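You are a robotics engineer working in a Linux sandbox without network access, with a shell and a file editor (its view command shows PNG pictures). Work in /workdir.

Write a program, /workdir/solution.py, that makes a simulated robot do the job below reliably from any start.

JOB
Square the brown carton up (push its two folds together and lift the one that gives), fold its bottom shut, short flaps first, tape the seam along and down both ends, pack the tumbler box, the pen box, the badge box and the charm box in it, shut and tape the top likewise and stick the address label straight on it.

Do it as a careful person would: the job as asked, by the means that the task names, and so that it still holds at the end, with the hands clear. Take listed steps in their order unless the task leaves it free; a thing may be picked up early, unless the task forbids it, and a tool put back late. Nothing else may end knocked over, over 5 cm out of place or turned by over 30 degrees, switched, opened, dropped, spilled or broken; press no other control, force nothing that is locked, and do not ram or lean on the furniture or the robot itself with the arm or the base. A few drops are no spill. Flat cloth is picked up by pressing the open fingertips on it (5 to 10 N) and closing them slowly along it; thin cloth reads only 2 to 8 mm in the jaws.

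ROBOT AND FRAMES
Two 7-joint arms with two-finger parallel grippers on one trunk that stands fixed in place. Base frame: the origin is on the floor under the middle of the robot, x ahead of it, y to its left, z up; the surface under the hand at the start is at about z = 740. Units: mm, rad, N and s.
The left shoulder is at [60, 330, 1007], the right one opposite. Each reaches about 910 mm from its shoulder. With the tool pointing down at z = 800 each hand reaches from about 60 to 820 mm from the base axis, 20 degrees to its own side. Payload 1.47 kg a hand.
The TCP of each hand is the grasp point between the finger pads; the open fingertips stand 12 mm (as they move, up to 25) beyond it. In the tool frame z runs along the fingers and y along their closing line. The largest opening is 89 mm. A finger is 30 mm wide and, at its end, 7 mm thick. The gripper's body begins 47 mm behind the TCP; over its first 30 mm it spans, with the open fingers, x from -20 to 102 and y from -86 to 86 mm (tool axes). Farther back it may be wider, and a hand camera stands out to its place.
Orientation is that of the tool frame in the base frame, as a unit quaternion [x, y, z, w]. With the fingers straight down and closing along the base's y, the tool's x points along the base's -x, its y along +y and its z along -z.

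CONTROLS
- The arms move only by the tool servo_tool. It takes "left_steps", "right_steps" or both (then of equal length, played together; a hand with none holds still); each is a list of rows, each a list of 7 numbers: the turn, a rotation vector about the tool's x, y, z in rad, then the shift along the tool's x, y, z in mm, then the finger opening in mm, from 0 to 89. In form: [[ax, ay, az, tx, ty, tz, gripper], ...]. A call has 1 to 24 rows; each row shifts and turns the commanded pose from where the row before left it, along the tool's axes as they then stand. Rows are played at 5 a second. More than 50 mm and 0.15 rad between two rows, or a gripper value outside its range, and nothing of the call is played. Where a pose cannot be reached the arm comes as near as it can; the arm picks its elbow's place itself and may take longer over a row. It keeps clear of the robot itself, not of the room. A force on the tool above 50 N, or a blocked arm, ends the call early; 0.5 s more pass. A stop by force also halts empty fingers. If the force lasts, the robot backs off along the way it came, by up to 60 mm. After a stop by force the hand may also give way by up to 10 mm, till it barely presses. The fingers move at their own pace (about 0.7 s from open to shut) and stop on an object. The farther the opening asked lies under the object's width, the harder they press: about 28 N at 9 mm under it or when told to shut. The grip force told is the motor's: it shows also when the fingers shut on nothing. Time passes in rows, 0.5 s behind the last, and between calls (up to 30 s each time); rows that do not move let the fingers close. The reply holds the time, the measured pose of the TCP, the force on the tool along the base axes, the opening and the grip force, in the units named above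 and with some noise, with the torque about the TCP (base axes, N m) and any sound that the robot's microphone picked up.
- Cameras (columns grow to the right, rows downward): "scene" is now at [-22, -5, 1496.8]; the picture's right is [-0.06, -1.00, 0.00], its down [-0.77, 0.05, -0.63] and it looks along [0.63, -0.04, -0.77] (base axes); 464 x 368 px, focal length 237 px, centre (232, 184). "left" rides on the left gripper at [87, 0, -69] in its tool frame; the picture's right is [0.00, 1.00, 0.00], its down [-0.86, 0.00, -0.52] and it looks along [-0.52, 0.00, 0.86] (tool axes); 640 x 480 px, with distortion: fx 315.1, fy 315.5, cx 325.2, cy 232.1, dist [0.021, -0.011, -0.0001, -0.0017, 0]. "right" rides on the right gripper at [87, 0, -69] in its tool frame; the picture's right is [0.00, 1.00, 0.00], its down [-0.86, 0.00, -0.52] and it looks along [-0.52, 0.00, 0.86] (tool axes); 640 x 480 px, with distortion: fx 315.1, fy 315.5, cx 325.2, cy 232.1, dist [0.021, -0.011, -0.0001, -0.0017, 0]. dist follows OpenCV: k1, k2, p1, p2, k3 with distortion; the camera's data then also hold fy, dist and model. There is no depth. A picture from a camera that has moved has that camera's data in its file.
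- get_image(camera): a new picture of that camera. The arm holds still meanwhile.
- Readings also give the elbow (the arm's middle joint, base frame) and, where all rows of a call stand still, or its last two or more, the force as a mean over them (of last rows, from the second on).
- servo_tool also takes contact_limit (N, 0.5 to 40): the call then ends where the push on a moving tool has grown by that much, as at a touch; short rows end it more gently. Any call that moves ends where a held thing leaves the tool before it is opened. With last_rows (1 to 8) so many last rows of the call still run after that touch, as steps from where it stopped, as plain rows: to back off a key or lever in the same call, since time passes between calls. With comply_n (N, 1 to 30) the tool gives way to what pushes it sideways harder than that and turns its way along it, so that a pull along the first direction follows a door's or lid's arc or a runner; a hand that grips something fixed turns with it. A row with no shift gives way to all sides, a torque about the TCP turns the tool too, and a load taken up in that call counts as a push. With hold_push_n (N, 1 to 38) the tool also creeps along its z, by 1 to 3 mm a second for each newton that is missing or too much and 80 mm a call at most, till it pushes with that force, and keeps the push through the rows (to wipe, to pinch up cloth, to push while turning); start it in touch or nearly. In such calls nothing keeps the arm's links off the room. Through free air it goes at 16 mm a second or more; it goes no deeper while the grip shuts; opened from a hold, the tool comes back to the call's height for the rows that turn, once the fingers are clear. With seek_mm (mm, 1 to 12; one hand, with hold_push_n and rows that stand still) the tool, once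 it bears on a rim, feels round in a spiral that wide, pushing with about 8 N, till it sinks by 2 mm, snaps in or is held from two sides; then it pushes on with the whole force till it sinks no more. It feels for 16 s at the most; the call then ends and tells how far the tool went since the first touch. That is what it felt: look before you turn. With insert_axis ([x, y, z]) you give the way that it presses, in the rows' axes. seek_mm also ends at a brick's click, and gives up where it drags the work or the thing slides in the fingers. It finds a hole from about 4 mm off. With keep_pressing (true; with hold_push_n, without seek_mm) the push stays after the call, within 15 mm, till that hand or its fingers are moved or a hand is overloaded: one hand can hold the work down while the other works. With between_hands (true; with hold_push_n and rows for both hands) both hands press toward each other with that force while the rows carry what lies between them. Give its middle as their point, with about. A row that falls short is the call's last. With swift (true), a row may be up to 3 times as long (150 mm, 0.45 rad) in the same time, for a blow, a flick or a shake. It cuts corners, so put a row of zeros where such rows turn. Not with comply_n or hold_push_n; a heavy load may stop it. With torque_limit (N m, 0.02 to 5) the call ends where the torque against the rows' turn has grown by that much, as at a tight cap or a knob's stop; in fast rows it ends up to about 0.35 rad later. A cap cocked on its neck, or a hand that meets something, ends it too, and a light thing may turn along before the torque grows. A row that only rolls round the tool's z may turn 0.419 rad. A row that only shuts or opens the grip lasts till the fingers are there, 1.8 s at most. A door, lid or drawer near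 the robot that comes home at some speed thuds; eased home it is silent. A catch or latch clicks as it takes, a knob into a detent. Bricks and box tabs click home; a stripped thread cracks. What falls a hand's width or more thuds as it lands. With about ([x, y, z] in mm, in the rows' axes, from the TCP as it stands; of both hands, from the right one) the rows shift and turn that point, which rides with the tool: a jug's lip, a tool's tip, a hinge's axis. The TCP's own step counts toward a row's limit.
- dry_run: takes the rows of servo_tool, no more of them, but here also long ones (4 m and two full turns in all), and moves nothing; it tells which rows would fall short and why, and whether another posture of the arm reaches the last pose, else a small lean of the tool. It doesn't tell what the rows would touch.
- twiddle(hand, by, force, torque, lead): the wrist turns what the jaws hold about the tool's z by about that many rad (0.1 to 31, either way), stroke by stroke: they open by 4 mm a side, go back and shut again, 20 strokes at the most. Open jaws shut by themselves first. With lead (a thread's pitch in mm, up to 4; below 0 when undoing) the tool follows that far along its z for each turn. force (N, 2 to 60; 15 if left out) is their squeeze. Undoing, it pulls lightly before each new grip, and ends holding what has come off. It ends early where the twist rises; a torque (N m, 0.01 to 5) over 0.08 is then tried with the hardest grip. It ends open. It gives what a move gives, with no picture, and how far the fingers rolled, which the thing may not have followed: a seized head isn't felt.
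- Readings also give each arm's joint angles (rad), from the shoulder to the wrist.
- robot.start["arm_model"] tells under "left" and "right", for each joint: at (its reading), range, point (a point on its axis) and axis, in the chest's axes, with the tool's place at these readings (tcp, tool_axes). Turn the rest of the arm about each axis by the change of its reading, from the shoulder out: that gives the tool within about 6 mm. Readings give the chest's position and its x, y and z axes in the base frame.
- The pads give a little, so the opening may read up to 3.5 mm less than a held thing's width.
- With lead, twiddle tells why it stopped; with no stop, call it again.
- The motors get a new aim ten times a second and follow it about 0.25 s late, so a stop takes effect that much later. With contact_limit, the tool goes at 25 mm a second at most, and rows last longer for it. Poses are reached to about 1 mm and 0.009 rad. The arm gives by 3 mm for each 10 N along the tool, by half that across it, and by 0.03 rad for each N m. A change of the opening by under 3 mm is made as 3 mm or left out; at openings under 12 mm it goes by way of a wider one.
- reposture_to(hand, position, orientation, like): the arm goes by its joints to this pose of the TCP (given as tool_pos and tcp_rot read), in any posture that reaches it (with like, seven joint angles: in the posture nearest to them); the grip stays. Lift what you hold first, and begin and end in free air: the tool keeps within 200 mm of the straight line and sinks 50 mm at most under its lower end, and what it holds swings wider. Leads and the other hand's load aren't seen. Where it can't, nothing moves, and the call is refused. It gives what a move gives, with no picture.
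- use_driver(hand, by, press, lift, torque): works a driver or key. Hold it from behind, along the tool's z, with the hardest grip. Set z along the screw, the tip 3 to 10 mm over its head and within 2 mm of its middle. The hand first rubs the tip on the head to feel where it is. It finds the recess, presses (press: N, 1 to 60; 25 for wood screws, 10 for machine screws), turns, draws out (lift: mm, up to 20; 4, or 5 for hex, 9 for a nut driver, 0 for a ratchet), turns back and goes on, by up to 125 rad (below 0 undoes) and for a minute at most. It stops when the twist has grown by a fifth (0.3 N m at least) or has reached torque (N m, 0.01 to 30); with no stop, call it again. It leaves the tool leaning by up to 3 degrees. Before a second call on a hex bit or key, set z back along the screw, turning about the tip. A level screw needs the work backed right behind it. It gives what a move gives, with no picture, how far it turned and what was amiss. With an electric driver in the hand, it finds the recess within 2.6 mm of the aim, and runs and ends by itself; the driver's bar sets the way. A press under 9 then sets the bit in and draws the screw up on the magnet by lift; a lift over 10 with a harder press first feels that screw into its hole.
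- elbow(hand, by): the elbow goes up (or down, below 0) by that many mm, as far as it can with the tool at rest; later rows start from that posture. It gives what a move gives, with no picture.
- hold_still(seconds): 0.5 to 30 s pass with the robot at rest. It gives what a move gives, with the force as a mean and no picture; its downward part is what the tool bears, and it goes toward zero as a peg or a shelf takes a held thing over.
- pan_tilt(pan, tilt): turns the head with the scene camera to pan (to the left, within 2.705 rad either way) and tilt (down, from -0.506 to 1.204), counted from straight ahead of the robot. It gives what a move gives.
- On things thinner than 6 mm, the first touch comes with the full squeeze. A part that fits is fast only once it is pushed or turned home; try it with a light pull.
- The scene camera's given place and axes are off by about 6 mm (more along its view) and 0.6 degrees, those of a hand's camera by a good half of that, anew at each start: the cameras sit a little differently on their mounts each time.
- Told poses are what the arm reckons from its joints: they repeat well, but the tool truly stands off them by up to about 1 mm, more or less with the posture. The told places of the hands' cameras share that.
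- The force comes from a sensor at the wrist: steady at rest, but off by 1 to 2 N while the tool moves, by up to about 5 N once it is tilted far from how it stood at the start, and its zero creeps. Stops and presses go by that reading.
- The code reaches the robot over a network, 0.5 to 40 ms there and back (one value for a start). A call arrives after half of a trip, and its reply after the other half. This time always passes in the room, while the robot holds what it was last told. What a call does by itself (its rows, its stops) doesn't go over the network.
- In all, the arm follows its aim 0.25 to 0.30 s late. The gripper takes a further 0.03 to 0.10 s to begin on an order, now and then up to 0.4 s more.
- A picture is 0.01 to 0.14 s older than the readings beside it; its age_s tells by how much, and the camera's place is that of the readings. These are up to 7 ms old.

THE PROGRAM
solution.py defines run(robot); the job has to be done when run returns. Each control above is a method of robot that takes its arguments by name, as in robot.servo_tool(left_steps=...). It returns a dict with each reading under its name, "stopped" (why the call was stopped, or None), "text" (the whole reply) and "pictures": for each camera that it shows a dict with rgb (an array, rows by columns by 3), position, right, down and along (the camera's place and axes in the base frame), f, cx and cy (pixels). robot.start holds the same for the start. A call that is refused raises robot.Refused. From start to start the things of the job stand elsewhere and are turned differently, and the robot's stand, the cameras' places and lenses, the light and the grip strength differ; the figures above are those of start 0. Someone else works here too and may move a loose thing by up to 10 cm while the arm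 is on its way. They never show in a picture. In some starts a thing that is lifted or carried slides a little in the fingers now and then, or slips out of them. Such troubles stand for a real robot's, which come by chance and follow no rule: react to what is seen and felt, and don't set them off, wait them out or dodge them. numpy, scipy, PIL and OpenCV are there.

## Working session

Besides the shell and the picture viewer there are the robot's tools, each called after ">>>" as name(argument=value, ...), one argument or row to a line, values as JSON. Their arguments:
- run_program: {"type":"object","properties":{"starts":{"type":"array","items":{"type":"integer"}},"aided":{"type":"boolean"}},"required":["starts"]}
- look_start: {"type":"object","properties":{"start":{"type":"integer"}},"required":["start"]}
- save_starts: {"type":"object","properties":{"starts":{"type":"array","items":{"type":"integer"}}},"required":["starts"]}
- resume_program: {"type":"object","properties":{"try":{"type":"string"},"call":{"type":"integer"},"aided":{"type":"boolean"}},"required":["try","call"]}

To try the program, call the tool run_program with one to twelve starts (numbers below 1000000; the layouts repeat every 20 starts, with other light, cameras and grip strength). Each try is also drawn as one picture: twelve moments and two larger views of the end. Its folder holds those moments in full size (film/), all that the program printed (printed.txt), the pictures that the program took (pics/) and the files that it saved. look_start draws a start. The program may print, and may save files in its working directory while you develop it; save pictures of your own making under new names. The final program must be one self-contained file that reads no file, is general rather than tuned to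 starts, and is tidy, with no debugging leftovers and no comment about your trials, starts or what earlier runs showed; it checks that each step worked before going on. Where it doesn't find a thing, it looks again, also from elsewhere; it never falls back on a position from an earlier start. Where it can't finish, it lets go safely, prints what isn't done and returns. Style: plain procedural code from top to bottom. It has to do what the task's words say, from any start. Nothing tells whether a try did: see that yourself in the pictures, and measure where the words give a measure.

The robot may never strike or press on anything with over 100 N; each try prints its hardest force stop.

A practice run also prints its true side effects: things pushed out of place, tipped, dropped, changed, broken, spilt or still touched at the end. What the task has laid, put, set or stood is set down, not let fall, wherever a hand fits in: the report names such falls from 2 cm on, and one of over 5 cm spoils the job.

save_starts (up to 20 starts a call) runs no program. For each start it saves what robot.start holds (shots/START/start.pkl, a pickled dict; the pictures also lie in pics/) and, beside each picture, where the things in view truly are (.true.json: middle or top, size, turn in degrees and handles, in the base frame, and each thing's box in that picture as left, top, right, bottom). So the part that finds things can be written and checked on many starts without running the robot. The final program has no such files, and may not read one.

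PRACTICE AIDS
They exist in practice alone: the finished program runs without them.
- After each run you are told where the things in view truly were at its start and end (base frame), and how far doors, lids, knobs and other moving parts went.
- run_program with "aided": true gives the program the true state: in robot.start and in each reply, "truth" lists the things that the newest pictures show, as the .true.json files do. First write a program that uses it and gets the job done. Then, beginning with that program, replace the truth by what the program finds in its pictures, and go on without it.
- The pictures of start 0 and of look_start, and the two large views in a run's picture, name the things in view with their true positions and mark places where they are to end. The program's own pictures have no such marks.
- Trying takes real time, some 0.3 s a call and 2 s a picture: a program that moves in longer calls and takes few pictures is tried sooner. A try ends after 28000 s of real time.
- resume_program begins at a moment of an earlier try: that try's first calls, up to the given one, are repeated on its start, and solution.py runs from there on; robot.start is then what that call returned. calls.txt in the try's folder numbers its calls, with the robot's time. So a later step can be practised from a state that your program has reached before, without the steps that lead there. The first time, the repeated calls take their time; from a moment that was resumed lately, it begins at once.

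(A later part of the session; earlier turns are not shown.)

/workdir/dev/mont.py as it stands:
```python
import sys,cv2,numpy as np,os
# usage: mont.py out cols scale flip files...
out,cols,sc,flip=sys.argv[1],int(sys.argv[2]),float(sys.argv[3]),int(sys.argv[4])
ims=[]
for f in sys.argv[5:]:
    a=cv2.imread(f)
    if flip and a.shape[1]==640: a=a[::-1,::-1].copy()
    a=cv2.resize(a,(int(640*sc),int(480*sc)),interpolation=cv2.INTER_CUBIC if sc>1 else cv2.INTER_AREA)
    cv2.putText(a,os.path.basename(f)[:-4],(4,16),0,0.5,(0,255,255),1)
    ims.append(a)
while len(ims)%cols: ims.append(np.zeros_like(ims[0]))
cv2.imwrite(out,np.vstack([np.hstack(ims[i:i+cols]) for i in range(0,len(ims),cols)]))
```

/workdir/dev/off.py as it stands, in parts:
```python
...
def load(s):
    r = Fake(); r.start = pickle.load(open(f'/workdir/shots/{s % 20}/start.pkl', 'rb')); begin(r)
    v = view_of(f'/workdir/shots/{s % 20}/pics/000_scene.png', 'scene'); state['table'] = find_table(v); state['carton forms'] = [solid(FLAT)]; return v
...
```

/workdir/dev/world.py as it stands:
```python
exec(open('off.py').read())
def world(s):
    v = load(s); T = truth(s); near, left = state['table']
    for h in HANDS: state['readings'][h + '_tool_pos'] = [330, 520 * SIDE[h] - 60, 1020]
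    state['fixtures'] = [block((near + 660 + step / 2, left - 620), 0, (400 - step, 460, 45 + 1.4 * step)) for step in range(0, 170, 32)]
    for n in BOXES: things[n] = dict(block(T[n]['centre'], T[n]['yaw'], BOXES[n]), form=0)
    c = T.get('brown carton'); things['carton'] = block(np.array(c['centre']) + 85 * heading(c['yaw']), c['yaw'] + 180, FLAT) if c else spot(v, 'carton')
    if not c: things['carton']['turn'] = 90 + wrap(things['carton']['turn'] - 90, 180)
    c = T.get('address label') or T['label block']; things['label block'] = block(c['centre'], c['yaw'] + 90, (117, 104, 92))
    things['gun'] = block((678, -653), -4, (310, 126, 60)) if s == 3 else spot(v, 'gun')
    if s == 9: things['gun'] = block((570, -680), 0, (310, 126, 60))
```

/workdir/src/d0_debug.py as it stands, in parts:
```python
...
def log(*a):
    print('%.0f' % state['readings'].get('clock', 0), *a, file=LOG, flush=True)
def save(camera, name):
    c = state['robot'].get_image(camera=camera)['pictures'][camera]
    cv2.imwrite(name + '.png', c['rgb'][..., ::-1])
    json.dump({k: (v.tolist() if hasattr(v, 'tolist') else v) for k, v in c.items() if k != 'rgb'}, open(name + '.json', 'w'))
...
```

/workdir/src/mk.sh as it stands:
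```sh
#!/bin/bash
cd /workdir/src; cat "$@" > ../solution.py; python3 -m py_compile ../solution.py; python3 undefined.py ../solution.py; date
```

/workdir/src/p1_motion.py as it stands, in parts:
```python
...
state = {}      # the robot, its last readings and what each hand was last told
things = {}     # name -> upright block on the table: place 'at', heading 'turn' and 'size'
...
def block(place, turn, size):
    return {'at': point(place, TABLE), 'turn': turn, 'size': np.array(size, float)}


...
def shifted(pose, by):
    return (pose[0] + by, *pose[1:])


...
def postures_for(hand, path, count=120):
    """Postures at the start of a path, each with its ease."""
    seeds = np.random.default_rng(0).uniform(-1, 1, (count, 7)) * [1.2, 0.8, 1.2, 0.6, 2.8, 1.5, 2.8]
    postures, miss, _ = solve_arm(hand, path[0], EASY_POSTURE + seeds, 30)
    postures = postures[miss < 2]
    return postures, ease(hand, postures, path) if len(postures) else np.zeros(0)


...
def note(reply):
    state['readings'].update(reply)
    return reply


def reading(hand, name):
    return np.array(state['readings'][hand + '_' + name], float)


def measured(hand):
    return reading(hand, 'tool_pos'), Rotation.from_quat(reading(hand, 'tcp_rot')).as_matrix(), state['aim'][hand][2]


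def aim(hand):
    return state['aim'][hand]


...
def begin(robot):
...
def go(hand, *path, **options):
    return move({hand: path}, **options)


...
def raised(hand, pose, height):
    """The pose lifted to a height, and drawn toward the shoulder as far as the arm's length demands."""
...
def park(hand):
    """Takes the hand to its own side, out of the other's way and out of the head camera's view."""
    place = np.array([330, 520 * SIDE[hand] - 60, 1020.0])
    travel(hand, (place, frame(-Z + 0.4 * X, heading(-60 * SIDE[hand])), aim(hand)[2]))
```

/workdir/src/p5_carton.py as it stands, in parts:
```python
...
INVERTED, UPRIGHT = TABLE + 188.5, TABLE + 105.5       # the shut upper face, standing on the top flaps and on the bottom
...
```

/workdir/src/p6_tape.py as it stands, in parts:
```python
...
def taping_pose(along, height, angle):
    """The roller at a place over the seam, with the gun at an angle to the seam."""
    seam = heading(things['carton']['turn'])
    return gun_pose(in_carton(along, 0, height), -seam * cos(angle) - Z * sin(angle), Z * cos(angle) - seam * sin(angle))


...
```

```bash
cd /workdir; cat src/p5_carton.py
```

```text
# ---------------------------------------------------------------- squaring the carton up

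STAND_TURN, WORK_TURN = 92, 120
INVERTED, UPRIGHT = TABLE + 188.5, TABLE + 105.5       # the shut upper face, standing on the top flaps and on the bottom


def fixed_things():
    return others('carton', *BOXES)


def erecting_pose(carton, hand, angle, squeeze, sink=0):
    """The left fingertips push the fold that stays down; the right ones lift the other fold, then pull its corner over."""
    along = heading(carton['turn'])
    lean = np.clip(angle - 25, 0, 48) if hand == 'left' else np.clip((angle - 20) * 0.6, 0, 38)
    axes = frame(-Z * cos(lean) - along * sin(lean), heading(carton['turn'] - 90))
    inward = -SIDE[hand] * (along * cos(lean) - Z * sin(lean))
    fold = 208 - 170 * (1 - cos(min(angle, 90)))
    if hand == 'left':
        height = 2.4 + 14 * sin(lean)
        bulge = (3.5 - max(0, height - 3.5) * cos(angle)) / sin(angle) if angle > 25 else 0
        return carton['at'] + (fold - squeeze + bulge) * along + height * Z - 7 * inward - 25 * axes[:, 2], axes, 0
    corner = (fold - 240 - 170 * cos(angle) - 3.5 * sin(angle) + squeeze) * along + (5 + 170 * sin(angle) - sink) * Z
    return carton['at'] + corner - 12 * inward - 15.5 * axes[:, 2], axes, 0


def erecting_path(carton, hand):
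    path = [erecting_pose(carton, hand, angle, 0) for angle in (2, 30, 60, 90) + (110, 130) * (hand == 'right')]
    first = erecting_pose(carton, hand, 2, -10)
    return [shifted(first, 50 * Z), first] + path


def squeeze_pose(hand, place, turn, roll, pitch, half):
    """The open fingertips bear on an end wall, half from the place; roll is about the line between the hands."""
    outward = SIDE[hand] * heading(turn)
    up = spin(heading(turn), roll) @ Z
    axes = frame(-outward * cos(pitch) - up * sin(pitch), up)
    return place + half * outward - 22.5 * axes[:, 2] + 12 * np.sign(pitch) * (up - axes[:, 0]), axes, 45


def air_place():
    return point(state['work place'] + [-35, 10, 0], TABLE + 215)


def standing_stages(place, turn):
    """A quarter turn that stands the lying tube on its top flaps; it is gripped 29.5 mm off its middle."""
    goal = point(state['work place'] + 29.5 * heading(STAND_TURN - 90) - 20 * X, TABLE + 136)
    return ([(point(place, TABLE + height), turn, -40, 25) for height in (118, 190)]
            + [(air_place(), STAND_TURN, roll, 25) for roll in (-40, -10, 20, 50)]
            + [(goal + height * Z, STAND_TURN, 50, 25) for height in (60, 0)])


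def swivelling_stages(place, turn):
    """Turns the standing carton to the heading in which both arms can work on it."""
    return [(point(at, TABLE + height), toward, 0, 35) for at, height, toward in (
        (place, 136, turn), (place, 166, turn), (state['work place'], 166, WORK_TURN), (state['work place'], 136, WORK_TURN))]


def flipping_stages(place, turn):
    """A half turn from the top flaps onto the taped bottom."""
    goal = point(state['work place'], TABLE + 73)
    return ([(point(place, TABLE + height), turn, 180, -35) for height in (116, 166)]
            + [(air_place(), 100, roll, np.interp(roll, [0, 40, 140, 180], [35, 20, -20, -35])) for roll in range(180, -1, -10)]
            + [(goal + height * Z, WORK_TURN, 0, 35) for height in (80, 0)])


def room_at_work_place():
    """Points that the carton and the hands take up low over the table at the work place."""
    place = state['work place']
    flip = flipping_stages(place, WORK_TURN)
    ends = [flip[0], flip[-1], standing_stages(place, WORK_TURN)[-1]]
    hands = swept([squeeze_pose(hand, *stage, half) for hand in HANDS for stage in ends for half in (115, 150)])
    return np.vstack([hands, points_of(block(place, WORK_TURN, (LENGTH + 20, WIDTH + 20, 187))),
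                      points_of(block(place - 20 * X, STAND_TURN, (LENGTH + 20, WIDTH + 20, 187))),
                      points_of(block(air_place(), 100, (LENGTH, 160, 30))) + 35 * Z])


def choose_work_place():
    costs = {}
    for x in range(470, 571, 10):
        for y in range(-260, -149, 10):
            state['work place'] = point((x, y), TABLE)
            room = gaps(room_at_work_place(), fixed_things()).min()
            too_far = stretch('right', squeeze_pose('right', point((x, y), INVERTED + 50), WORK_TURN, 0, 42, 150)) - 690
            costs[x, y] = np.hypot(x - 505, y + 230) + 10 * max(0, 25 - room, too_far, state['table'][0] + 125 - x)
    state['work place'] = point(min(costs, key=costs.get), TABLE)


def tube_of(carton):
    return carton['at'] - 85 * heading(carton['turn'])


def room_for_erecting(carton):
    grips = [squeeze_pose(hand, *standing_stages(tube_of(carton), carton['turn'])[0], half) for hand in HANDS for half in (115, 150)]
    return swept(filled_in(erecting_path(carton, 'left')) + filled_in(erecting_path(carton, 'right')) + grips)


def can_erect(carton):
    stages = standing_stages(tube_of(carton), carton['turn'])
    return (gaps(room_for_erecting(carton), fixed_things()).min() > 3
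            and all(on_table(erecting_pose(carton, hand, 2, 0)[0], 20) and reachable(hand, erecting_path(carton, hand))
                    and reachable(hand, [squeeze_pose(hand, *stage, 115) for stage in stages]) for hand in HANDS))


def dragging_paths(way):
    """For each hand, the poses of fingertips that press on the flat carton all the way, as far apart as can be."""
    choices = {hand: [] for hand in HANDS}
    for hand in HANDS:
        for local in [np.array([a, b, 8]) for a in range(-180, 181, 60) for b in range(-110, 111, 55)]:
            places = [stage['at'] + spin(Z, stage['turn']) @ local for stage in way]
            side = unit(point(np.mean(places, axis=0) - shoulder(hand), 0))
            path = [tips_on(place, Z, frame(-Z + 0.45 * side, side), 0) for place in places]
            if (all(on_table(place, 25) and stretch(hand, pose) < 670 for place, pose in zip(places, path))
                    and clearance(path, fixed_things()) > 15):
                choices[hand].append(path)
    pairs = [(min(a[0][1] - b[0][1] for a, b in zip(left, right)), left, right) for left in choices['left'] for right in choices['right']]
    pairs = [pair for pair in pairs if pair[0] > 150]
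    best = max(pairs, key=lambda pair: np.linalg.norm(pair[1][0][0] - pair[2][0][0]), default=None)
    return best and dict(zip(HANDS, best[1:]))


def plan_drag(carton):
    """The shortest slide and turn to a place where the carton can be squared up, else a part of that turn."""
    near = state['table'][0]
    turns = sorted({carton['turn'] + np.clip(wrap(turn - carton['turn']), -70, 70) for turn in range(70, 121, 10)})
    goals = [block((x, y), turn, FLAT) for x in np.arange(near + 130, near + 280, 20) for y in range(-360, -139, 20) for turn in turns]
    goals.sort(key=lambda goal: np.linalg.norm(goal['at'] - carton['at']) + 2 * abs(goal['turn'] - carton['turn']))
    room = min(15, gaps(points_of(carton), fixed_things()).min() - 1)
    for goal in goals:
        way = [block(carton['at'] + share * (goal['at'] - carton['at']), carton['turn'] + share * (goal['turn'] - carton['turn']), FLAT)
               for share in np.linspace(0, 1, 9)]
        if gaps(np.vstack([points_of(stage) for stage in way]), fixed_things()).min() < room:
            continue
        paths = dragging_paths(way)
        if paths and (abs(goal['turn'] - 95) > 30 or all(can_erect(dict(goal, turn=goal['turn'] + more)) for more in (8, -8))):
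            return way, paths
    raise RuntimeError('the flat carton cannot be brought within reach of both hands')


def line_up_carton():
    """Clears the room for the work, and drags the flat carton round if it lies badly for the two hands."""
    for _ in range(6):
        carton = things['carton']
        if can_erect(carton):
            clear_work_room(np.vstack([room_at_work_place(), room_for_erecting(carton), points_of(carton)]))
            return
        way, paths = plan_drag(carton)
        clear_work_room(np.vstack([room_at_work_place(), room_for_erecting(way[-1]), *map(points_of, way)]))
        for hand in HANDS:
            insist(travel(hand, shifted(paths[hand][0], 30 * Z), *paths[hand]))
        for hand in HANDS:
            bear_down(hand, paths[hand][0], 13)
        move({hand: [shifted(pose, aim(hand)[0] - paths[hand][0][0]) for pose in paths[hand]] for hand in HANDS}, step=10)
        for hand in HANDS:
            back_off(hand, shifted(aim(hand), 100 * Z))
        find_flat_carton()
    raise RuntimeError('the flat carton could not be lined up')


def lying_form(angle):
    """The tube on its long wall, with its short walls raised by that angle."""
    shift = -170 * cos(angle) * X
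    bottom = cuboid((LENGTH, 272, 0)) - shift / 2
    return (LENGTH + abs(shift[0]), 272, WIDTH), [(np.vstack([bottom, bottom + shift + WIDTH * sin(angle) * Z]), 1)]


def raise_fold(carton):
    """Pushes the two folds together and lifts the right one; False if it did not come up."""
    def pose_of(hand, *stage):
        return erecting_pose(carton, hand, *stage)
    for hand in HANDS:
        insist(travel(hand, *erecting_path(carton, hand)))
    stopped = (both(pose_of, (2, -10), contact_limit=10)
               or both(pose_of, (2, 8), (2.5, 16), (3.5, 16), (5, 15), (7, 13), (10, 10), (14, 7), (20, 5), step=4))
    if not stopped and force('right') @ heading(carton['turn']) < -2.5:
        return not both(pose_of, *[(angle, 4 if angle < 70 else 3) for angle in range(30, 91, 10)], step=12)
    for hand in HANDS:
        back_off(hand, shifted(aim(hand), 20 * SIDE[hand] * heading(carton['turn'])), shifted(aim(hand), 120 * Z))
    return False


def square_up():
    for _ in range(4):
        line_up_carton()
        carton = things['carton']
        find_flat_carton()
        if np.linalg.norm(things['carton']['at'] - carton['at']) < 15:
            carton = things['carton']
            if raise_fold(carton):
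                break
            find_flat_carton()
    else:
        raise RuntimeError('the carton did not open')
    along = heading(carton['turn'])
    things['carton'] = block(tube_of(carton), carton['turn'], (LENGTH, 272, WIDTH))
    go('right', erecting_pose(carton, 'right', 90, 3, 3))
    back_off('left', shifted(aim('left'), 10 * along + 25 * Z), shifted(aim('left'), 110 * along + 200 * Z))
    go('right', *[erecting_pose(carton, 'right', angle, 1, 3) for angle in (100, 110, 120, 129)], step=10)
    wait(15)       # the creases take a set while they are bent past square
    go('right', *[erecting_pose(carton, 'right', angle, -2, -2) for angle in range(120, 69, -10)], step=12)
    back_off('right', shifted(aim('right'), 60 * Z - 50 * along))
    angles = (90, 80, 100, 68, 50, 10)
    state['carton forms'] = [lying_form(angle) for angle in angles]
    find('carton')
    things['carton']['turn'] = 90 + wrap(things['carton']['turn'] - 90, 180)
    if angles[things['carton']['form']] < 60:
        raise RuntimeError('the carton did not stay square')


def turn_carton(stages, form):
    """Squeezes the carton between both hands, carries it through the stages and sets it down."""
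    def pose_of(hand, stage, half=115, height=0):
        return shifted(squeeze_pose(hand, *stage, half), height * Z)
    bring_both(pose_of, (stages[0], 150, 15), *[(stage,) for stage in stages], (stages[-1], 150, 15))
    insist(both(pose_of, (stages[0], 140)) or both(pose_of, (stages[0],), step=4))
    state['carton held'] = min(SIDE[hand] * force(hand) @ heading(stages[0][1]) for hand in HANDS) > 7
    if not state['carton held']:
        raise RuntimeError('the hands found no hold on the carton')
    insist(both(pose_of, *[(stage,) for stage in stages[1:-1]], (stages[-1], 115, 18), step=20, twist=5))
    both(pose_of, (stages[-1], 115, -4), step=2, contact_limit=4)
    release_carton()
    state['carton forms'] = [form]
    things['carton'] = block(*stages[-1][:2], form[0])


def release_carton():
    line = unit(point(aim('left')[0] - aim('right')[0], 0))
    for distance, step in ((14, 3), (22, 20)):
        move({hand: [shifted(aim(hand), distance * SIDE[hand] * line)] for hand in HANDS}, step=step)
    state['carton held'] = False


def find_carton():
    find('carton')
    things['carton']['turn'] = WORK_TURN + wrap(things['carton']['turn'] - WORK_TURN, 180)


def stand_carton():
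    size = (LENGTH, WIDTH, 271)
    open_tube = size, [(cuboid(size), 1), (cuboid((LENGTH - 7, WIDTH - 7, 0)), 0)]
    turn_carton(standing_stages(things['carton']['at'], things['carton']['turn']), open_tube)
    turn_carton(swivelling_stages(state['work place'] - 20 * X, STAND_TURN), open_tube)
    find_carton()
    true_up_camera()


def flip_carton():
    turn_carton(flipping_stages(things['carton']['at'], things['carton']['turn']), solid((LENGTH, WIDTH, 188)))
    find_carton()


# ---------------------------------------------------------------- folding the flaps

def pitched(outward, pitch):
    """Tool axes for a hand that comes from outward, pointing down by pitch, with its camera up."""
    return frame(-outward * cos(pitch) - Z * sin(pitch), Z * cos(pitch) - outward * sin(pitch))


def fold_short_flaps(top):
    """Both hands bend the short flaps past level and hold them there, so that they stay low."""
    def pose_of(hand, angle, gap=0):
        outward = SIDE[hand] * heading(things['carton']['turn'])
        along, normal = Z * cos(angle) - outward * sin(angle), outward * cos(angle) + Z * sin(angle)
        place = in_carton(121.7 * SIDE[hand], 0, top - 5.5) + 55 * along + (1.75 + gap) * normal
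        return tips_on(place, normal, pitched(outward, np.interp(angle, [0, 90, 135], [42, 50, 62])), 50)
    bring_both(pose_of, (0, 25), (0,), (45,), (90,), (110,))
    stopped = both(pose_of, (0, 5)) or both(pose_of, *[(angle,) for angle in range(10, 91, 10)], step=12)
    down = not stopped and all(force(hand)[2] < 14 for hand in HANDS)
    if down:
        both(pose_of, (100,), (110,), step=5, contact_limit=8)
        wait(12)
    both(pose_of, *[(angle, 3) for angle in range(100, 49, -10)], step=12)
    both(pose_of, (40, 100))
    if not down:
        raise RuntimeError('the short flaps would not go down')


def edge_pose(hand, top, angle, lift=0):
    """The fingertips bear on the free edge of a long flap: the left ones on the near flap, the right ones on the far one."""
    along, across = heading(things['carton']['turn']), heading(things['carton']['turn'] - 90)
    place, lean = (90, -0.5) if hand == 'left' else (-40, 0.2)
    depth = np.interp(angle, [0, 3, 8, 20, 30, 45, 60, 90], [2.5, 5, 7, 7, 5, 3.2, 2.5, 2])
    edge = in_carton(place, -SIDE[hand] * (86.7 - 85 * sin(angle) + 1.75 * cos(angle)), top - 1.8 + 85 * cos(angle) + 1.75 * sin(angle))
    return tips_on(edge + (lift - depth) * Z, Z, frame(-Z + lean * along, across), 0)


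def fold_long_flaps(top):
    """While the right hand keeps the short flaps down, the left folds the near flap; then the right folds the far one."""
    angles = (0, 3, 8, 14, 20, 30, 45, 60, 75, 90)
    paths = {hand: [edge_pose(hand, top, 0, 15)] + [edge_pose(hand, top, angle) for angle in angles] for hand in HANDS}
    keep_down = [(in_carton(0, 35, top + height), frame(-Z, heading(things['carton']['turn'] - 90)), 89) for height in (125, 50, 1.5)]
    insist(travel('right', *keep_down, keep_down[0], *paths['right']))
    insist(travel('left', *paths['left']))
    insist(go('right', keep_down[1]) or go('right', keep_down[2], step=8))
    for hand in HANDS:
        insist(go(hand, *paths[hand], step=6))
        if force(hand)[2] > 15:
            raise RuntimeError('a long flap would not go down')
        if hand == 'left':
            back_off('right', keep_down[0], edge_pose('right', top, 0, 25))
        wait(5)
        back_off(hand, *[edge_pose(hand, top, angle, 6) for angle in (80, 65, 50, 40)], edge_pose(hand, top, 40, 70))


def fold_flaps(top):
    fold_short_flaps(top)
    fold_long_flaps(top)
    height = top - TABLE
    flaps = [np.vstack([cuboid((240, 0, 0), (0, 87 * side), height), cuboid((240, 0, 0), (0, 20 * side), height + 52)]) for side in (-1, 1)]
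    state['carton forms'] = [((LENGTH, WIDTH, height + 60), [(part, 1) for part in [cuboid((LENGTH, WIDTH, height - 2))] + flaps])]
    find_carton()
```

```bash
cd /workdir; ls runs/035_start3; cut -c1-200 runs/035_start3/log.txt
```

```text
at0502_tape_seam.pkl
calls.txt
film
film.png
log.txt
pics
printed.txt
solution.py
v01.json
v01.png
v02.json
v02.png
v03.json
v03.png
v04.json
v04.png
v05.json
v05.png
v06.json
v06.png
v07.json
v07.png
v08.json
v08.png
v09.json
v09.png
v10.json
v10.png
v11.json
v11.png
v12.json
v12.png
v13.json
v13.png
v14.json
v14.png
v15.json
v15.png
338 == tape_seam 928.5
341 travel<park r [ 335 -578 1013] F[0.2 0.  0.3] w88.8  
341 == bridge_flaps 928.5
345 travel<bridge_flaps l [ 442 -162 1033] F[-0.4  1.3 -0.6] w76.1  
350 bridge_flaps<tape_seam l [ 437 -157  949] F[-2.9  4.9 11.1] w78.7  
350 == bear_down left 23
351 bear_down<bridge_flaps l [ 437 -156  951] F[-2.5  3.8  6. ] w77.3  
352 bear_down<bridge_flaps l [ 437 -156  949] F[-2.9  3.9 10.3] w78.5  
352 bear_down<bridge_flaps l [ 438 -157  948] F[-3.5  5.1 16.3] w79.7  
353 bear_down<bridge_flaps l [ 438 -157  947] F[-3.3  5.8 20.6] w80.9  
354 bear_down<bridge_flaps l [ 438 -157  947] F[-3.6  6.5 22.1] w81.6  
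354    -> bear_down -3.6
354 == take_gun
357 travel<look r [ 639 -623 1020] F[-0.3 -0.6  0.4] w88.8  STOP the right arm fell short
357    joints [[0.39, 0.55, -1.11, 1.6, 0.68, 0.96, -0.4]] [array([ 633.2, -630.1, 1031.6])] 3]
stops so far: 1, the hardest at 50 N
359 change_posture<change_posture r [ 634 -630 1032] F[-0.1 -0.1  0.2] w88.8  
359 POSTURE right [ 0.4  0.6 -1.1  1.6  0.7  1.  -0.4] [ 0.4  0.5 -1.1  1.6  0.6  0.9 -0.4] 
359 SPOT v01 gun [ 680.7 -652.4] 355.6 form 0 clear 
364 change_posture<change_posture r [ 579 -662  867] F[-0.1  0.  -0.1] w55.9  
364 POSTURE right [ 0.4  0.5 -1.1  1.6  0.6  0.9 -0.4] [ 0.1  0.5 -0.8  1.9  1.2  0.6 -1.4] 
364 SPOT v02 gun [ 678.7 -651.1] -4.6 form 0 clear true [679.0, -649.0, 769.0] -5.0
366 take_gun<tape_seam r [ 614 -664  807] F[ 0.  -0.1  0.2] w55.9  
368 take_gun<tape_seam r [ 634 -666  773] F[0.  0.3 0.5] w55.9  
369 set_jaws<take_gun r [ 634 -666  773] F[0.4 1.5 1.8] w22.1  
369 HUB v03 [ 80.7 -13.2] true centre [43.8  3.8 17.1] handle [-50.1   3.8  -1.4]
371 take_gun<tape_seam r [ 634 -666  802] F[ 0.1 -0.2 -3.9] w22.1  
371 == run_tape 928.5
374 run_tape<tape_seam r [ 453 -566 1020] F[-0.2 -0.1 -3.7] w22.1 g20  
375 change_posture<change_posture r [ 453 -566 1052] F[ 0.  -0.2 -4.1] w22.1 g20  
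381 change_posture<change_posture r [ 575 -371 1189] F[-0.2 -0.4 -4.2] w22.1 g19  
381 POSTURE right [ 0.2 -0.5 -0.8  2.4 -0.1  0.6 -0.5] [-0.3 -0.5  0.2  2.3  2.4  0.2 -0.5] 
382 run_tape<tape_seam r [ 576 -371 1189] F[-0.2 -0.4 -4.2] w22.1 g20  
383 HUB v04 [86.6 -1.2] true centre [46.6 10.6 18. ] handle [-45.8  -8.1   1.1]
385 run_tape<tape_seam r [ 575 -371 1189] F[-0.4  0.2 -4.2] w22.1 g20  
386 HUB v05 [86.8 -0.5] true centre [45.7 11.6 17.5] handle [-45.1  -7.7   0.9]
388 run_tape<tape_seam r [ 575 -371 1189] F[ 0.  -0.4 -4. ] w22.1 g20  
389 HUB v06 [86.6 -1.2] true centre [46.1 10.6 17.7] handle [-45.5  -7.6   1.2]
391 run_tape<tape_seam r [ 576 -371 1189] F[ 0.1 -0.8 -4. ] w22.1 g20  
392 HUB v07 [86.8 -1.1] true centre [45.6 11.4 17.4] handle [-45.8  -8.6   1.1]
392 HUB v08 [86.8 -1.1] true centre [45.6 11.4 17.4] handle [-45.8  -8.6   1.1]
396 run_tape<tape_seam r [ 667 -513  972] F[-0.1 -1.  -3.5] w22.1 g20  
396 == roll -8
398 roll<roll r [ 650 -488  972] F[ 1.7 -3.3 -3.3] w22.1 g20  
398 roll<roll r [ 649 -487  972] F[ 3.5 -6.1 -3. ] w22.1 g20 : rip 
399 roll<roll r [ 648 -487  972] F[ 4.8 -7.7 -3. ] w22.1 g19  
400 roll<roll r [ 647 -486  972] F[ 5.2 -8.7 -3. ] w22.3 g20  
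401 roll<roll r [ 647 -485  985] F[ 4.2 -7.5 -4.6] w22.8 g20  
402 roll<roll r [ 646 -485  986] F[ 5.3 -8.6 -3.9] w22.8 g20  
403 roll<roll r [ 645 -484 1000] F[ 4.9 -8.1 -4.6] w23.3 g20 : rip 
404 roll<roll r [ 644 -484 1011] F[ 4.8 -8.3 -4.7] w23.5 g20 : rip 
404    -> roll 3.7
404 HUB v09 [85.2 -4.9] true centre [45.7 11.2 18.9] handle [-44.8  -8.6  -2.2]
407 round_corner<run_tape r [ 637 -471 1044] F[ 3.6 -6.6 -4.5] w23.5 g19  
408 round_corner<run_tape r [ 637 -466 1050] F[ 0.1 -0.7 -3.8] w22.1 g20 : rip 
408 == roll 1
411 roll<roll r [ 597 -406 1105] F[-0.1  0.2  2.8] w22.8 g20  
412 roll<roll r [ 597 -406 1105] F[ 0.  -0.4  4.7] w22.8 g20  
414 roll<roll r [ 578 -377 1112] F[ 0.7 -1.1  7.5] w22.8 g20 : rip 
416 roll<roll r [ 558 -346 1118] F[ 0.5 -1.3  5.4] w22.8 g20 : rip 
418 roll<roll r [ 539 -315 1123] F[ 0.8 -1.6  7. ] w22.8 g20 : rip 
420 roll<roll r [ 519 -283 1127] F[ 1.2 -0.9  6.3] w22.1 g20 : rip, rip 
422 roll<roll r [ 498 -251 1130] F[ 0.5 -1.3  6.1] w22.1 g20 : rip 
422    -> roll 2.8
422 HUB v10 [86.8 -0.6] true centre [46.  11.1 17.2] handle [-45.6  -8.2   0.8]
422 == hold_beside_seam 928.5
424 back_off<hold_beside_seam l [ 438 -156  962] F[-1.4  2.4 -1.3] w75.1  STOP stopped in row 3 (left hand): the held thing left the tool; the commanded pose is now the measured one
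424 back_off<hold_beside_seam l [ 440 -156  966] F[-1.6  2.8 -1.3] w75.1  
425 back_off<hold_beside_seam l [ 439 -156  966] F[-1.7  2.7 -1.4] w75.1  
428 hold_beside_seam<run_tape l [ 503 -108  980] F[-1.2  1.6  0.6] w0.0  
428 == bear_down left 22
429 bear_down<hold_beside_seam l [ 503 -108  955] F[-0.9  1.5  0.9] w0.0  
430 bear_down<hold_beside_seam l [ 502 -108  955] F[-2.1  3.7 10. ] w0.0  
431 bear_down<hold_beside_seam l [ 502 -107  954] F[-2.9  5.7 18.9] w0.0  
432 bear_down<hold_beside_seam l [ 502 -107  954] F[-3.4  6.2 22. ] w0.0  
432    -> bear_down -1.2
432 == roll 2.756656157606684
434 roll<roll r [ 472 -208 1132] F[ 0.9 -1.1  6.6] w22.1 g20 : rip 
436 roll<roll r [ 444 -165 1130] F[ 0.5 -0.9  5.6] w22.1 g20 : rip 
439 roll<roll r [ 418 -123 1123] F[ 0.6 -0.8  5.9] w22.1 g20 : rip 
441 roll<roll r [ 391  -82 1113] F[ 0.4 -1.2  6. ] w22.3 g20 : rip 
443 roll<roll r [ 366  -43 1099] F[ 0.4 -1.3  5.4] w22.3 g20 : rip 
443    -> roll 3.3
443 HUB v11 [85.3 -4.5] true centre [45.6 10.9 18.5] handle [-46.   -7.7  -1.8]
448 round_corner<run_tape r [ 337    5 1055] F[-0.3 -0.4 -4.6] w22.1 g20 : rip 
448 == roll 2
451 roll<roll r [319  32 993] F[-2.5  2.5 -4.1] w22.1 g20  
452 roll<roll r [320  31 993] F[-3.6  4.  -3.6] w22.1 g20  
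453 roll<roll r [320  30 993] F[-5.2  6.2 -3.5] w22.1 g20  
454 roll<roll r [320  30 993] F[-4.9  6.9 -3.4] w22.1 g20  
455 roll<roll r [321  30 979] F[-5.1  6.8 -3.4] w22.3 g20 : rip 
456 roll<roll r [321  29 965] F[-5.2  6.2 -3.5] w22.3 g20  
457 roll<roll r [321  29 965] F[-5.1  6.2 -3.5] w22.3 g20  
457 roll<roll r [321  29 965] F[-5.1  6.2 -3.4] w22.3 g20  
458 roll<roll r [321  29 965] F[-5.   6.1 -3.4] w22.3 g20  
459 roll<roll r [321  29 965] F[-5.1  6.2 -3.4] w22.3 g20  
460 roll<roll r [321  29 951] F[-4.6  6.5 -3.7] w22.3 g20 : rip 
461 roll<roll r [321  29 951] F[-4.6  6.4 -3.6] w22.3 g20  
462 roll<roll r [321  29 951] F[-4.7  6.4 -3.7] w22.3 g21  
462 roll<roll r [321  29 951] F[-4.6  6.4 -3.7] w22.3 g20  
463 roll<roll r [321  29 951] F[-4.6  6.3 -3.6] w22.3 g20  
463    -> roll 10.0
463 HUB v12 [86.6 -0.6] true centre [46.2 10.4 17.2] handle [-45.6  -7.6   0.6]
463 == lift_gun 928.5
464 back_off<lift_gun r [316  39 950] F[-0.4 -0.2 -4.3] w22.3 g20  
465 back_off<lift_gun r [316  38 950] F[-0.3 -0.2 -4.3] w22.3 g20  STOP the right arm fell short
465    joints [[-0.2, -1.91, 1.67, 2.44, 0.72, 0.74, 2.85]] [array([ 574.8, -368.3, 1194. ])] 3]
stops so far: 1, the hardest at 50 N
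465 == put_gun_back
466 put_gun_back<tape_seam r [331 -44 960] F[-6.5  3.6 -4.8] w22.8 g20 : rip STOP the right arm fell short
466    joints [[-0.05, -1.67, 1.72, 2.79, 0.81, 0.44, 2.48]] [array([ 634.1, -665.8,  812.5])] 3]
heard: rip
stops so far: 1, the hardest at 50 N
469 change_posture<change_posture r [ 333  -47 1052] F[-0.3  0.  -4.3] w22.1 g20 : snap 
475 change_posture<change_posture r [ 636 -666 1000] F[-0.2  0.1 -3.5] w22.1 g20  
475 POSTURE right [-0.  -1.7  1.7  2.8  0.8  0.4  2.5] [ 1.6 -0.9 -1.8  1.6 -0.9  0.9 -0. ] 
477 put_gun_back<tape_seam r [ 635 -665  812] F[-0.2 -0.4 -3.6] w22.1 g20  
477 == set_down right 56
479 set_down<put_gun_back r [ 635 -666  786] F[-0.1 -0.2 -1.2] w22.1 g20  
482 set_down<put_gun_back r [ 634 -665  774] F[ 0.  -0.7 -1.2] w22.1 g20  STOP stopped in row 12 (right hand): the force on the tool changed by as much as was asked; the commanded pose now 
484 set_jaws<set_down r [ 635 -665  772] F[-0.1 -0.2  0.3] w55.9 g0  
484    -> set_down 1.1
486 back_off<put_gun_back r [ 580 -661  868] F[-0.1 -0.3  0.2] w55.9  
487 back_off<put_gun_back r [ 580 -662  868] F[ 0.1 -0.3  0.4] w55.9  
489 back_off<tape_seam l [ 504 -109 1054] F[-0.7  1.7  0.8] w0.0  
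490 back_off<tape_seam l [ 504 -109 1054] F[-0.7  1.8  0.9] w0.0  
494 change_posture<change_posture l [ 331  460 1020] F[-0.3  1.  -1.2] w0.0  
494 POSTURE left [ 0.4  0.8  0.1  0.9 -2.2 -1.2  1.6] [-1.2 -0.4  0.3  2.3 -2.7 -1.   1. ] 
497 travel<look r [ 439 -238 1141] F[ 0.1 -0.7  0.2] w88.8  
497 SPOT v13 carton [ 581.2 -205.4] -10.4 form 0 UNCLEAR true [ 579.5 -205.5  876. ] 168.0 kbf=90 kw=90 fbf=90 ftf=1 lbf=90 ltf=0 lw=90 rbf=90 rw=90
499 travel<look r [ 536 -216 1139] F[-0.4 -0.5  0.4] w88.8  
499 SPOT v14 carton [ 579.  -205.8] 168.9 form 0 UNCLEAR true [ 579.5 -205.5  876. ] 168.0 kbf=90 kw=90 fbf=90 ftf=1 lbf=90 ltf=0 lw=90 rbf=90 rw=90
501 travel<look r [ 560 -251 1139] F[ 0.4 -0.5  0.3] w88.8  
501 SPOT v15 carton [ 578.3 -206.4] -10.9 form 0 clear true [ 579.5 -205.5  876. ] 168.0 kbf=90 kw=90 fbf=90 ftf=1 lbf=90 ltf=0 lw=90 rbf=90 rw=90
```

View /workdir/runs/035_start3/film.png

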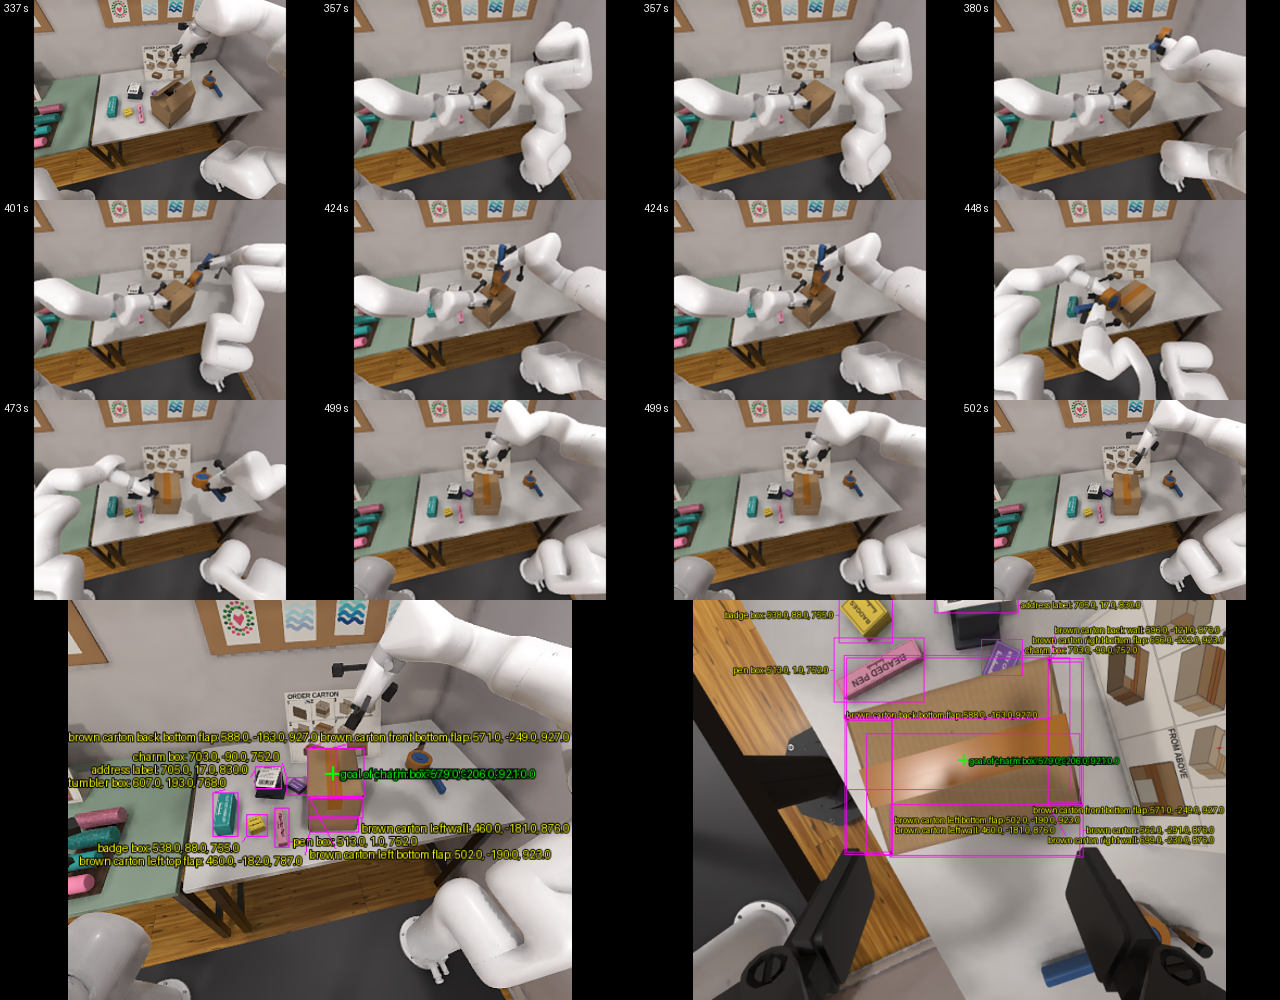

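```bash
cd /workdir; ls runs/035_start3/film; python3 -c "
import pickle,numpy as np
np.set_printoptions(precision=2,suppress=True)
s=pickle.load(open('shots/3/start.pkl','rb'))
for h in ('left','right'): print(np.array(s['arm_model'][h]['range']).T)
"; sed -n '225,232p' runs/035_start3/calls.txt | cut -c1-300; cat dev/g2.py; cat dev/off.py | head -60
```

```text
00_337s.png
01_357s.png
02_357s.png
03_380s.png
04_401s.png
05_424s.png
06_424s.png
07_448s.png
08_473s.png
09_499s.png
10_499s.png
11_502s.png
[[-3.05 -2.02 -3.05 -0.05 -3.05 -1.66 -3.05]
 [ 3.05  2.06  3.05  3.16  3.05  3.11  3.05]]
[[-3.05 -2.02 -3.05 -0.05 -3.05 -1.66 -3.05]
 [ 3.05  2.06  3.05  3.16  3.05  3.11  3.05]]
225 464.2 s servo_tool
226 465.1 s servo_tool
227 466.5 s servo_tool
228 468.6 s servo_tool
229 472.5 s reposture_to
230 475.3 s servo_tool
231 477.4 s servo_tool
232 479.1 s servo_tool
exec(open('world.py').read())
for s in (0,2,11,13,19):
    world(s); choose_work_place(); state['gun slip']=0,0; rest=resting_gun_pose(); g=things.pop('gun')
    ld=(np.vstack([*map(points_of, parts_of('gun', g))]) - rest[0]) @ rest[1]
    for top in (INVERTED,UPRIGHT):
        things['carton']=block(state['work place'],120,(247,177,top-740))
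        state['gun slip']=0,12; p=[over(rest),rest,raised('right',rest,1000),carrying_pose()]+taping_path(top)
        q,sc=postures_for('right',p,120); i=np.argmax(sc)
        print(s,state['table'],state['work place'],'%.2f'%sc[i],q[i],'stretch %.0f'%max(stretch('right',x) for x in p),'room %.0f'%clearance(filled_in(p[2:]),others('carton',*BOXES),ld))
import json, glob, sys, time, pickle, os
for f in sorted(glob.glob('/workdir/src/p[1-8]_*.py')): exec(open(f).read())
np.set_printoptions(precision=1, suppress=True, linewidth=200)
def shot(p):
    c = json.load(open(p[:-4] + '.json')); c['rgb'] = cv2.imread(p)[..., ::-1].copy(); return c
class Fake:
    def get_image(self, camera): return {'pictures': {camera: self.s}}
def load(s):
    r = Fake(); r.start = pickle.load(open(f'/workdir/shots/{s % 20}/start.pkl', 'rb')); begin(r)
    v = view_of(f'/workdir/shots/{s % 20}/pics/000_scene.png', 'scene'); state['table'] = find_table(v); state['carton forms'] = [solid(FLAT)]; return v
def view_of(p, cam):
    state['robot'].s = shot(p); return picture(cam)
def hand_from_camera(p, hand):
    c = shot(p); C = np.column_stack([[0, 1, 0], [-0.8554, 0, -0.518], [-0.518, 0, 0.8554]])
    R = np.column_stack([c['right'], c['down'], c['along']]) @ C.T
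    state['readings'][hand + '_tool_pos'] = c['position'] - R @ CAMERA_AT; state['readings'][hand + '_tcp_rot'] = Rotation.from_matrix(R).as_quat()
    state['readings'][HANDS[hand == 'left'] + '_tool_pos'] = [330, -520 * SIDE[hand] - 60, 1020]
def truth(s):
    return {t['name']: t for f in glob.glob('/workdir/shots/%d/pics/*.true.json' % s) for t in json.load(open(f))['things']}
def overlay(v, shape, at, turn, im=None):
    if im is None: im = np.clip(cv2.cvtColor(cv2.merge([v['hue'], v['saturation'], v['value']]), cv2.COLOR_HSV2BGR) * 200, 0, 255).astype(np.uint8)
    m = silhouette(v, shape, at, turn); im[cv2.morphologyEx(m, cv2.MORPH_GRADIENT, np.ones((2, 2))) > 0] = (0, 0, 255); return im
```

```bash
cd /workdir; python3 dev/mont.py tmp/m.png 2 1 0 runs/035_start3/film/04_401s.png runs/035_start3/film/07_448s.png runs/035_start3/film/08_473s.png runs/035_start3/film/09_499s.png; cat dev/world.py; sed -n '226,228p' runs/035_start3/calls.txt; cat runs/035_start3/printed.txt | head
```

```text
exec(open('off.py').read())
def world(s):
    v = load(s); T = truth(s); near, left = state['table']
    for h in HANDS: state['readings'][h + '_tool_pos'] = [330, 520 * SIDE[h] - 60, 1020]
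    state['fixtures'] = [block((near + 660 + step / 2, left - 620), 0, (400 - step, 460, 45 + 1.4 * step)) for step in range(0, 170, 32)]
    for n in BOXES: things[n] = dict(block(T[n]['centre'], T[n]['yaw'], BOXES[n]), form=0)
    c = T.get('brown carton'); things['carton'] = block(np.array(c['centre']) + 85 * heading(c['yaw']), c['yaw'] + 180, FLAT) if c else spot(v, 'carton')
    if not c: things['carton']['turn'] = 90 + wrap(things['carton']['turn'] - 90, 180)
    c = T.get('address label') or T['label block']; things['label block'] = block(c['centre'], c['yaw'] + 90, (117, 104, 92))
    things['gun'] = block((678, -653), -4, (310, 126, 60)) if s == 3 else spot(v, 'gun')
    if s == 9: things['gun'] = block((570, -680), 0, (310, 126, 60))
226 465.1 s servo_tool
227 466.5 s servo_tool
228 468.6 s servo_tool
Traceback (most recent call last):
  File "solution.py", line 1634, in run
    make_way(hand, pose); travel(hand, pose); save(hand, n)
                          ~~~~~~^^^^^^^^^^^^
  File "solution.py", line 403, in travel
    stopped = change_posture(hand, path)
```

View /workdir/tmp/m.png

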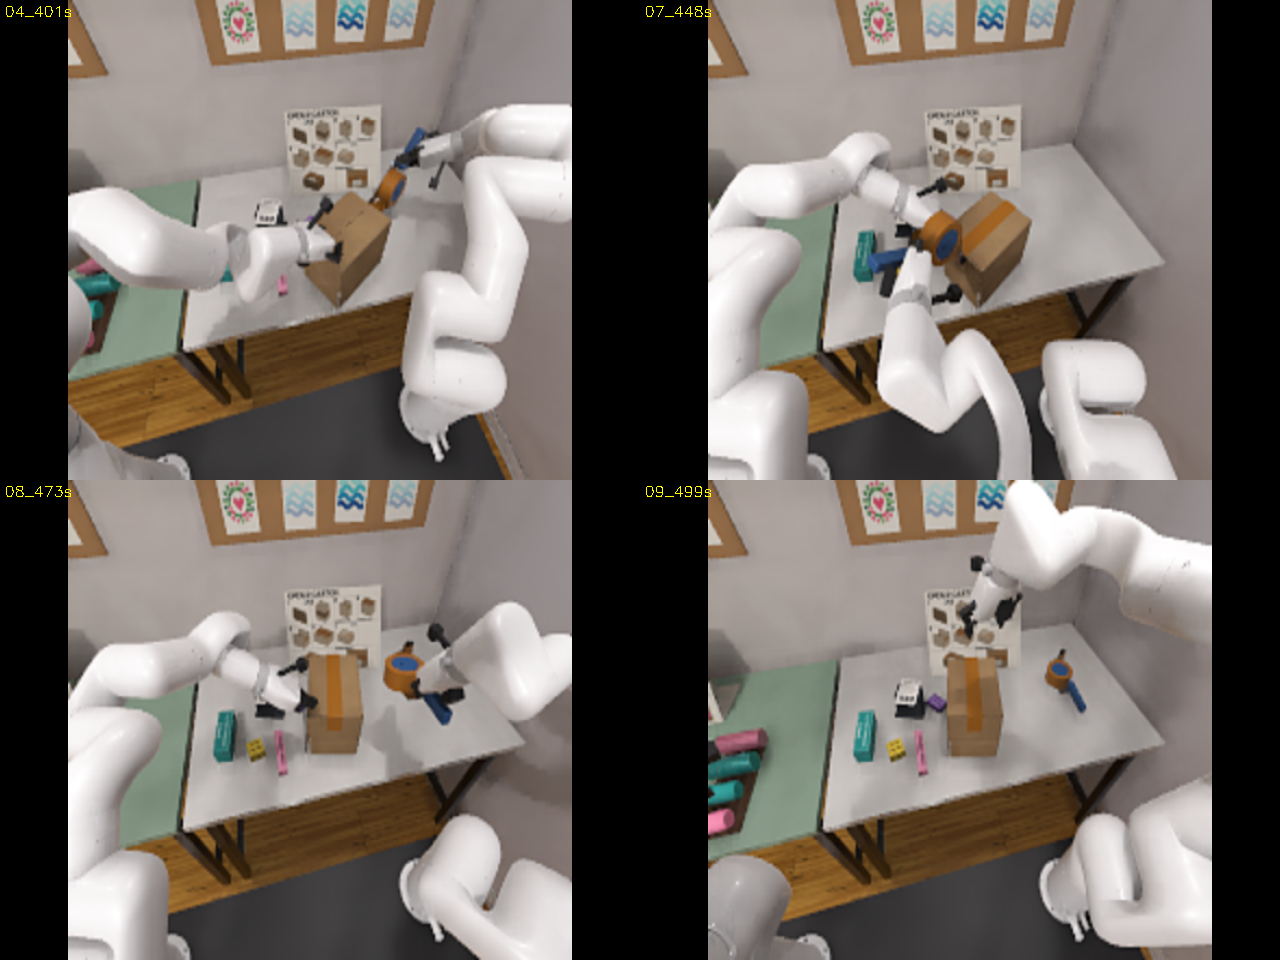

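```bash
cd /workdir; cat > dev/r3.py <<'E'
def dry(hand, poses):
    poses = [measured(hand)] + poses
    rows = [np.r_[Rotation.from_matrix(a[1].T @ b[1]).as_rotvec(), a[1].T @ (b[0] - a[0]), b[2]].tolist() for a, b in zip(poses, poses[1:])]
    r = state['robot'].dry_run(**{hand + '_steps': rows})
    return r
def run(robot):
    begin(robot); state['table'] = 300, 400
    park('left'); park('right')
    things['carton'] = block((505, -228), 120, (247, 177, 20))
    first = True
    for droop in (12, 0, -10):
        state['gun slip'] = 6, droop
        p = taping_pose(124, INVERTED - 48, 12)
        q, sc = postures_for('right', [p], 200); i = np.argmin(abs(q - [-0.2, -1.91, 1.67, 2.44, 0.72, 0.74, 2.85]).sum(1))
        if first:
            go('right', raised('right', aim('right'), 1100))
            r = note(robot.reposture_to(hand='right', position=p[0].tolist(), like=[-0.2, -1.91, 1.67, 2.44, 0.72, 0.74, 2.85], orientation=Rotation.from_matrix(p[1]).as_quat().tolist()))
            state['aim']['right'] = measured('right')
        else: go('right', p)
        log(droop, reading('right', 'joint angles').round(2).tolist(), measured('right')[0], 'wrist', p[0] - 247 * p[1][:, 2], reading('right', 'elbow'))
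        r = dry('right', [taping_pose(124 + d, INVERTED - 48, 12) for d in range(10, 130, 10)])
        if first: log(list(r.keys()))
        log('out', r['text'][:700]); first = False
        r = dry('right', [shifted(p, -d * X) for d in range(10, 130, 10)]); log('-x', r['text'][:700])
        r = dry('right', [shifted(p, d * Y) for d in range(10, 130, 10)]); log('+y', r['text'][:700])
        r = dry('right', [shifted(p, d * Z) for d in range(20, 260, 20)]); log('+z', r['text'][:700])
        r = dry('right', [shifted(p, -d * Z) for d in range(10, 130, 10)]); log('-z', r['text'][:700])
    save('scene', 's')
E
cd src; ./mk.sh p[1-8]_*.py d0_debug.py ../dev/r3.py
```

```text
undefined Spy line 1579
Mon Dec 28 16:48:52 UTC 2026
```

>>> run_program(
  starts=[3],
)

```text
start 3: the program crashed; ended at 12 s after 5 calls; force stops 0; side effects: none; picture: runs/036_start3/film.png
truly, at the start (base frame, mm): brown carton middle [521.0, -339.0, 742.0], turned -9.0 degrees; tumbler box middle [607.0, 193.0, 768.0], turned 175.0 degrees; brown carton inside top [514.0, -383.0, 828.0], turned -9.0 degrees; pen box middle [525.0, -36.0, 752.0], turned -20.0 degrees; badge box middle [538.0, 88.0, 755.0], turned 104.0 degrees; charm box middle [678.0, -153.0, 752.0], turned -145.0 degrees; address label middle [705.0, 17.0, 830.0], turned -108.0 degrees; brown carton left bottom flap middle [472.0, -423.0, 749.0], turned to 0.0 degrees (shut 90.0, open 0.0); brown carton left wall middle [486.0, -334.0, 749.0], turned to 2.0 degrees (shut 90.0, open 0.0); brown carton front bottom flap middle [506.0, -432.0, 742.0], turned to 0.0 degrees (shut 90.0, open 0.0); brown carton left top flap middle [500.0, -245.0, 749.0], turned to 0.0 degrees (shut 90.0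, open 0.0); label block middle [705.0, 17.0, 785.0], turned -108.0 degrees; brown carton front top flap middle [536.0, -247.0, 742.0], turned to 0.0 degrees (shut 90.0, open 0.0); brown carton back bottom flap middle [674.0, -459.0, 752.0], turned to 0.0 degrees (shut 90.0, open 0.0); brown carton back wall middle [689.0, -366.0, 752.0], turned to 178.0 degrees (shut 90.0, open 0.0); brown carton back top flap middle [703.0, -273.0, 752.0], turned to 0.0 degrees (shut 90.0, open 0.0)
truly, at the end (base frame, mm): brown carton middle [521.0, -339.0, 742.0], turned -9.0 degrees; tumbler box middle [607.0, 193.0, 768.0], turned 175.0 degrees; brown carton inside top [514.0, -383.0, 828.0], turned -9.0 degrees; pen box middle [525.0, -36.0, 752.0], turned -20.0 degrees; badge box middle [538.0, 88.0, 755.0], turned 104.0 degrees; charm box middle [678.0, -153.0, 752.0], turned -145.0 degrees; address label middle [705.0, 17.0, 830.0], turned -108.0 degrees; brown carton left bottom flap middle [472.0, -423.0, 749.0], turned to 0.0 degrees (shut 90.0, open 0.0); brown carton front bottom flap middle [506.0, -432.0, 742.0], turned to 0.0 degrees (shut 90.0, open 0.0)
truly, parts that move: brown carton left bottom flap turns from 90 (shut) to 0 (open) degrees: 0 at the start, 0 to 0 on the way, 0 at the end; brown carton left wall turns from 90 (shut) to 0 (open) degrees: 2 at the start, 2 to 2 on the way, 2 at the end; brown carton front bottom flap turns from 90 (shut) to 0 (open) degrees: 0 at the start, 0 to 0 on the way, 0 at the end; brown carton left top flap turns from 90 (shut) to 0 (open) degrees: 0 at the start, 0 to 0 on the way, 0 at the end; brown carton front top flap turns from 90 (shut) to 0 (open) degrees: 0 at the start, 0 to 0 on the way, 0 at the end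; brown carton back bottom flap turns from 90 (shut) to 0 (open) degrees: 0 at the start, 0 to 0 on the way, 0 at the end; brown carton back wall turns from 90 (shut) to 0 (open) degrees: 178 at the start, 178 to 178 on the way, 178 at the end; brown carton back top flap turns from 90 (shut) to 0 (open) degrees: 0 at the start, 0 to 0 on the way, 0 at the end
Traceback (most recent call last):
  File "solution.py", line 1634, in run
    r = note(robot.reposture_to(hand='right', position=p[0].tolist(), like=[-0.2, -1.91, 1.67, 2.44, 0.72, 0.74, 2.85], orientation=Rotation.from_matrix(p[1]).as_quat().tolist()))
             ~~~~~~~~~~~~~~~~~~^^^^^^^^^^^^^^^^^^^^^^^^^^^^^^^^^^^^^^^^^^^^^^^^^^^^^^^^^^^^^^^^^^^^^^^^^^^^^^^^^^^^^^^^^^^^^^^^^^^^^^^^^^^^^^^^^^^^^^^^^^^^^^^^^^^^^^^^^^^^^^^^^^^
Refused: it found no way there; nothing moved
```

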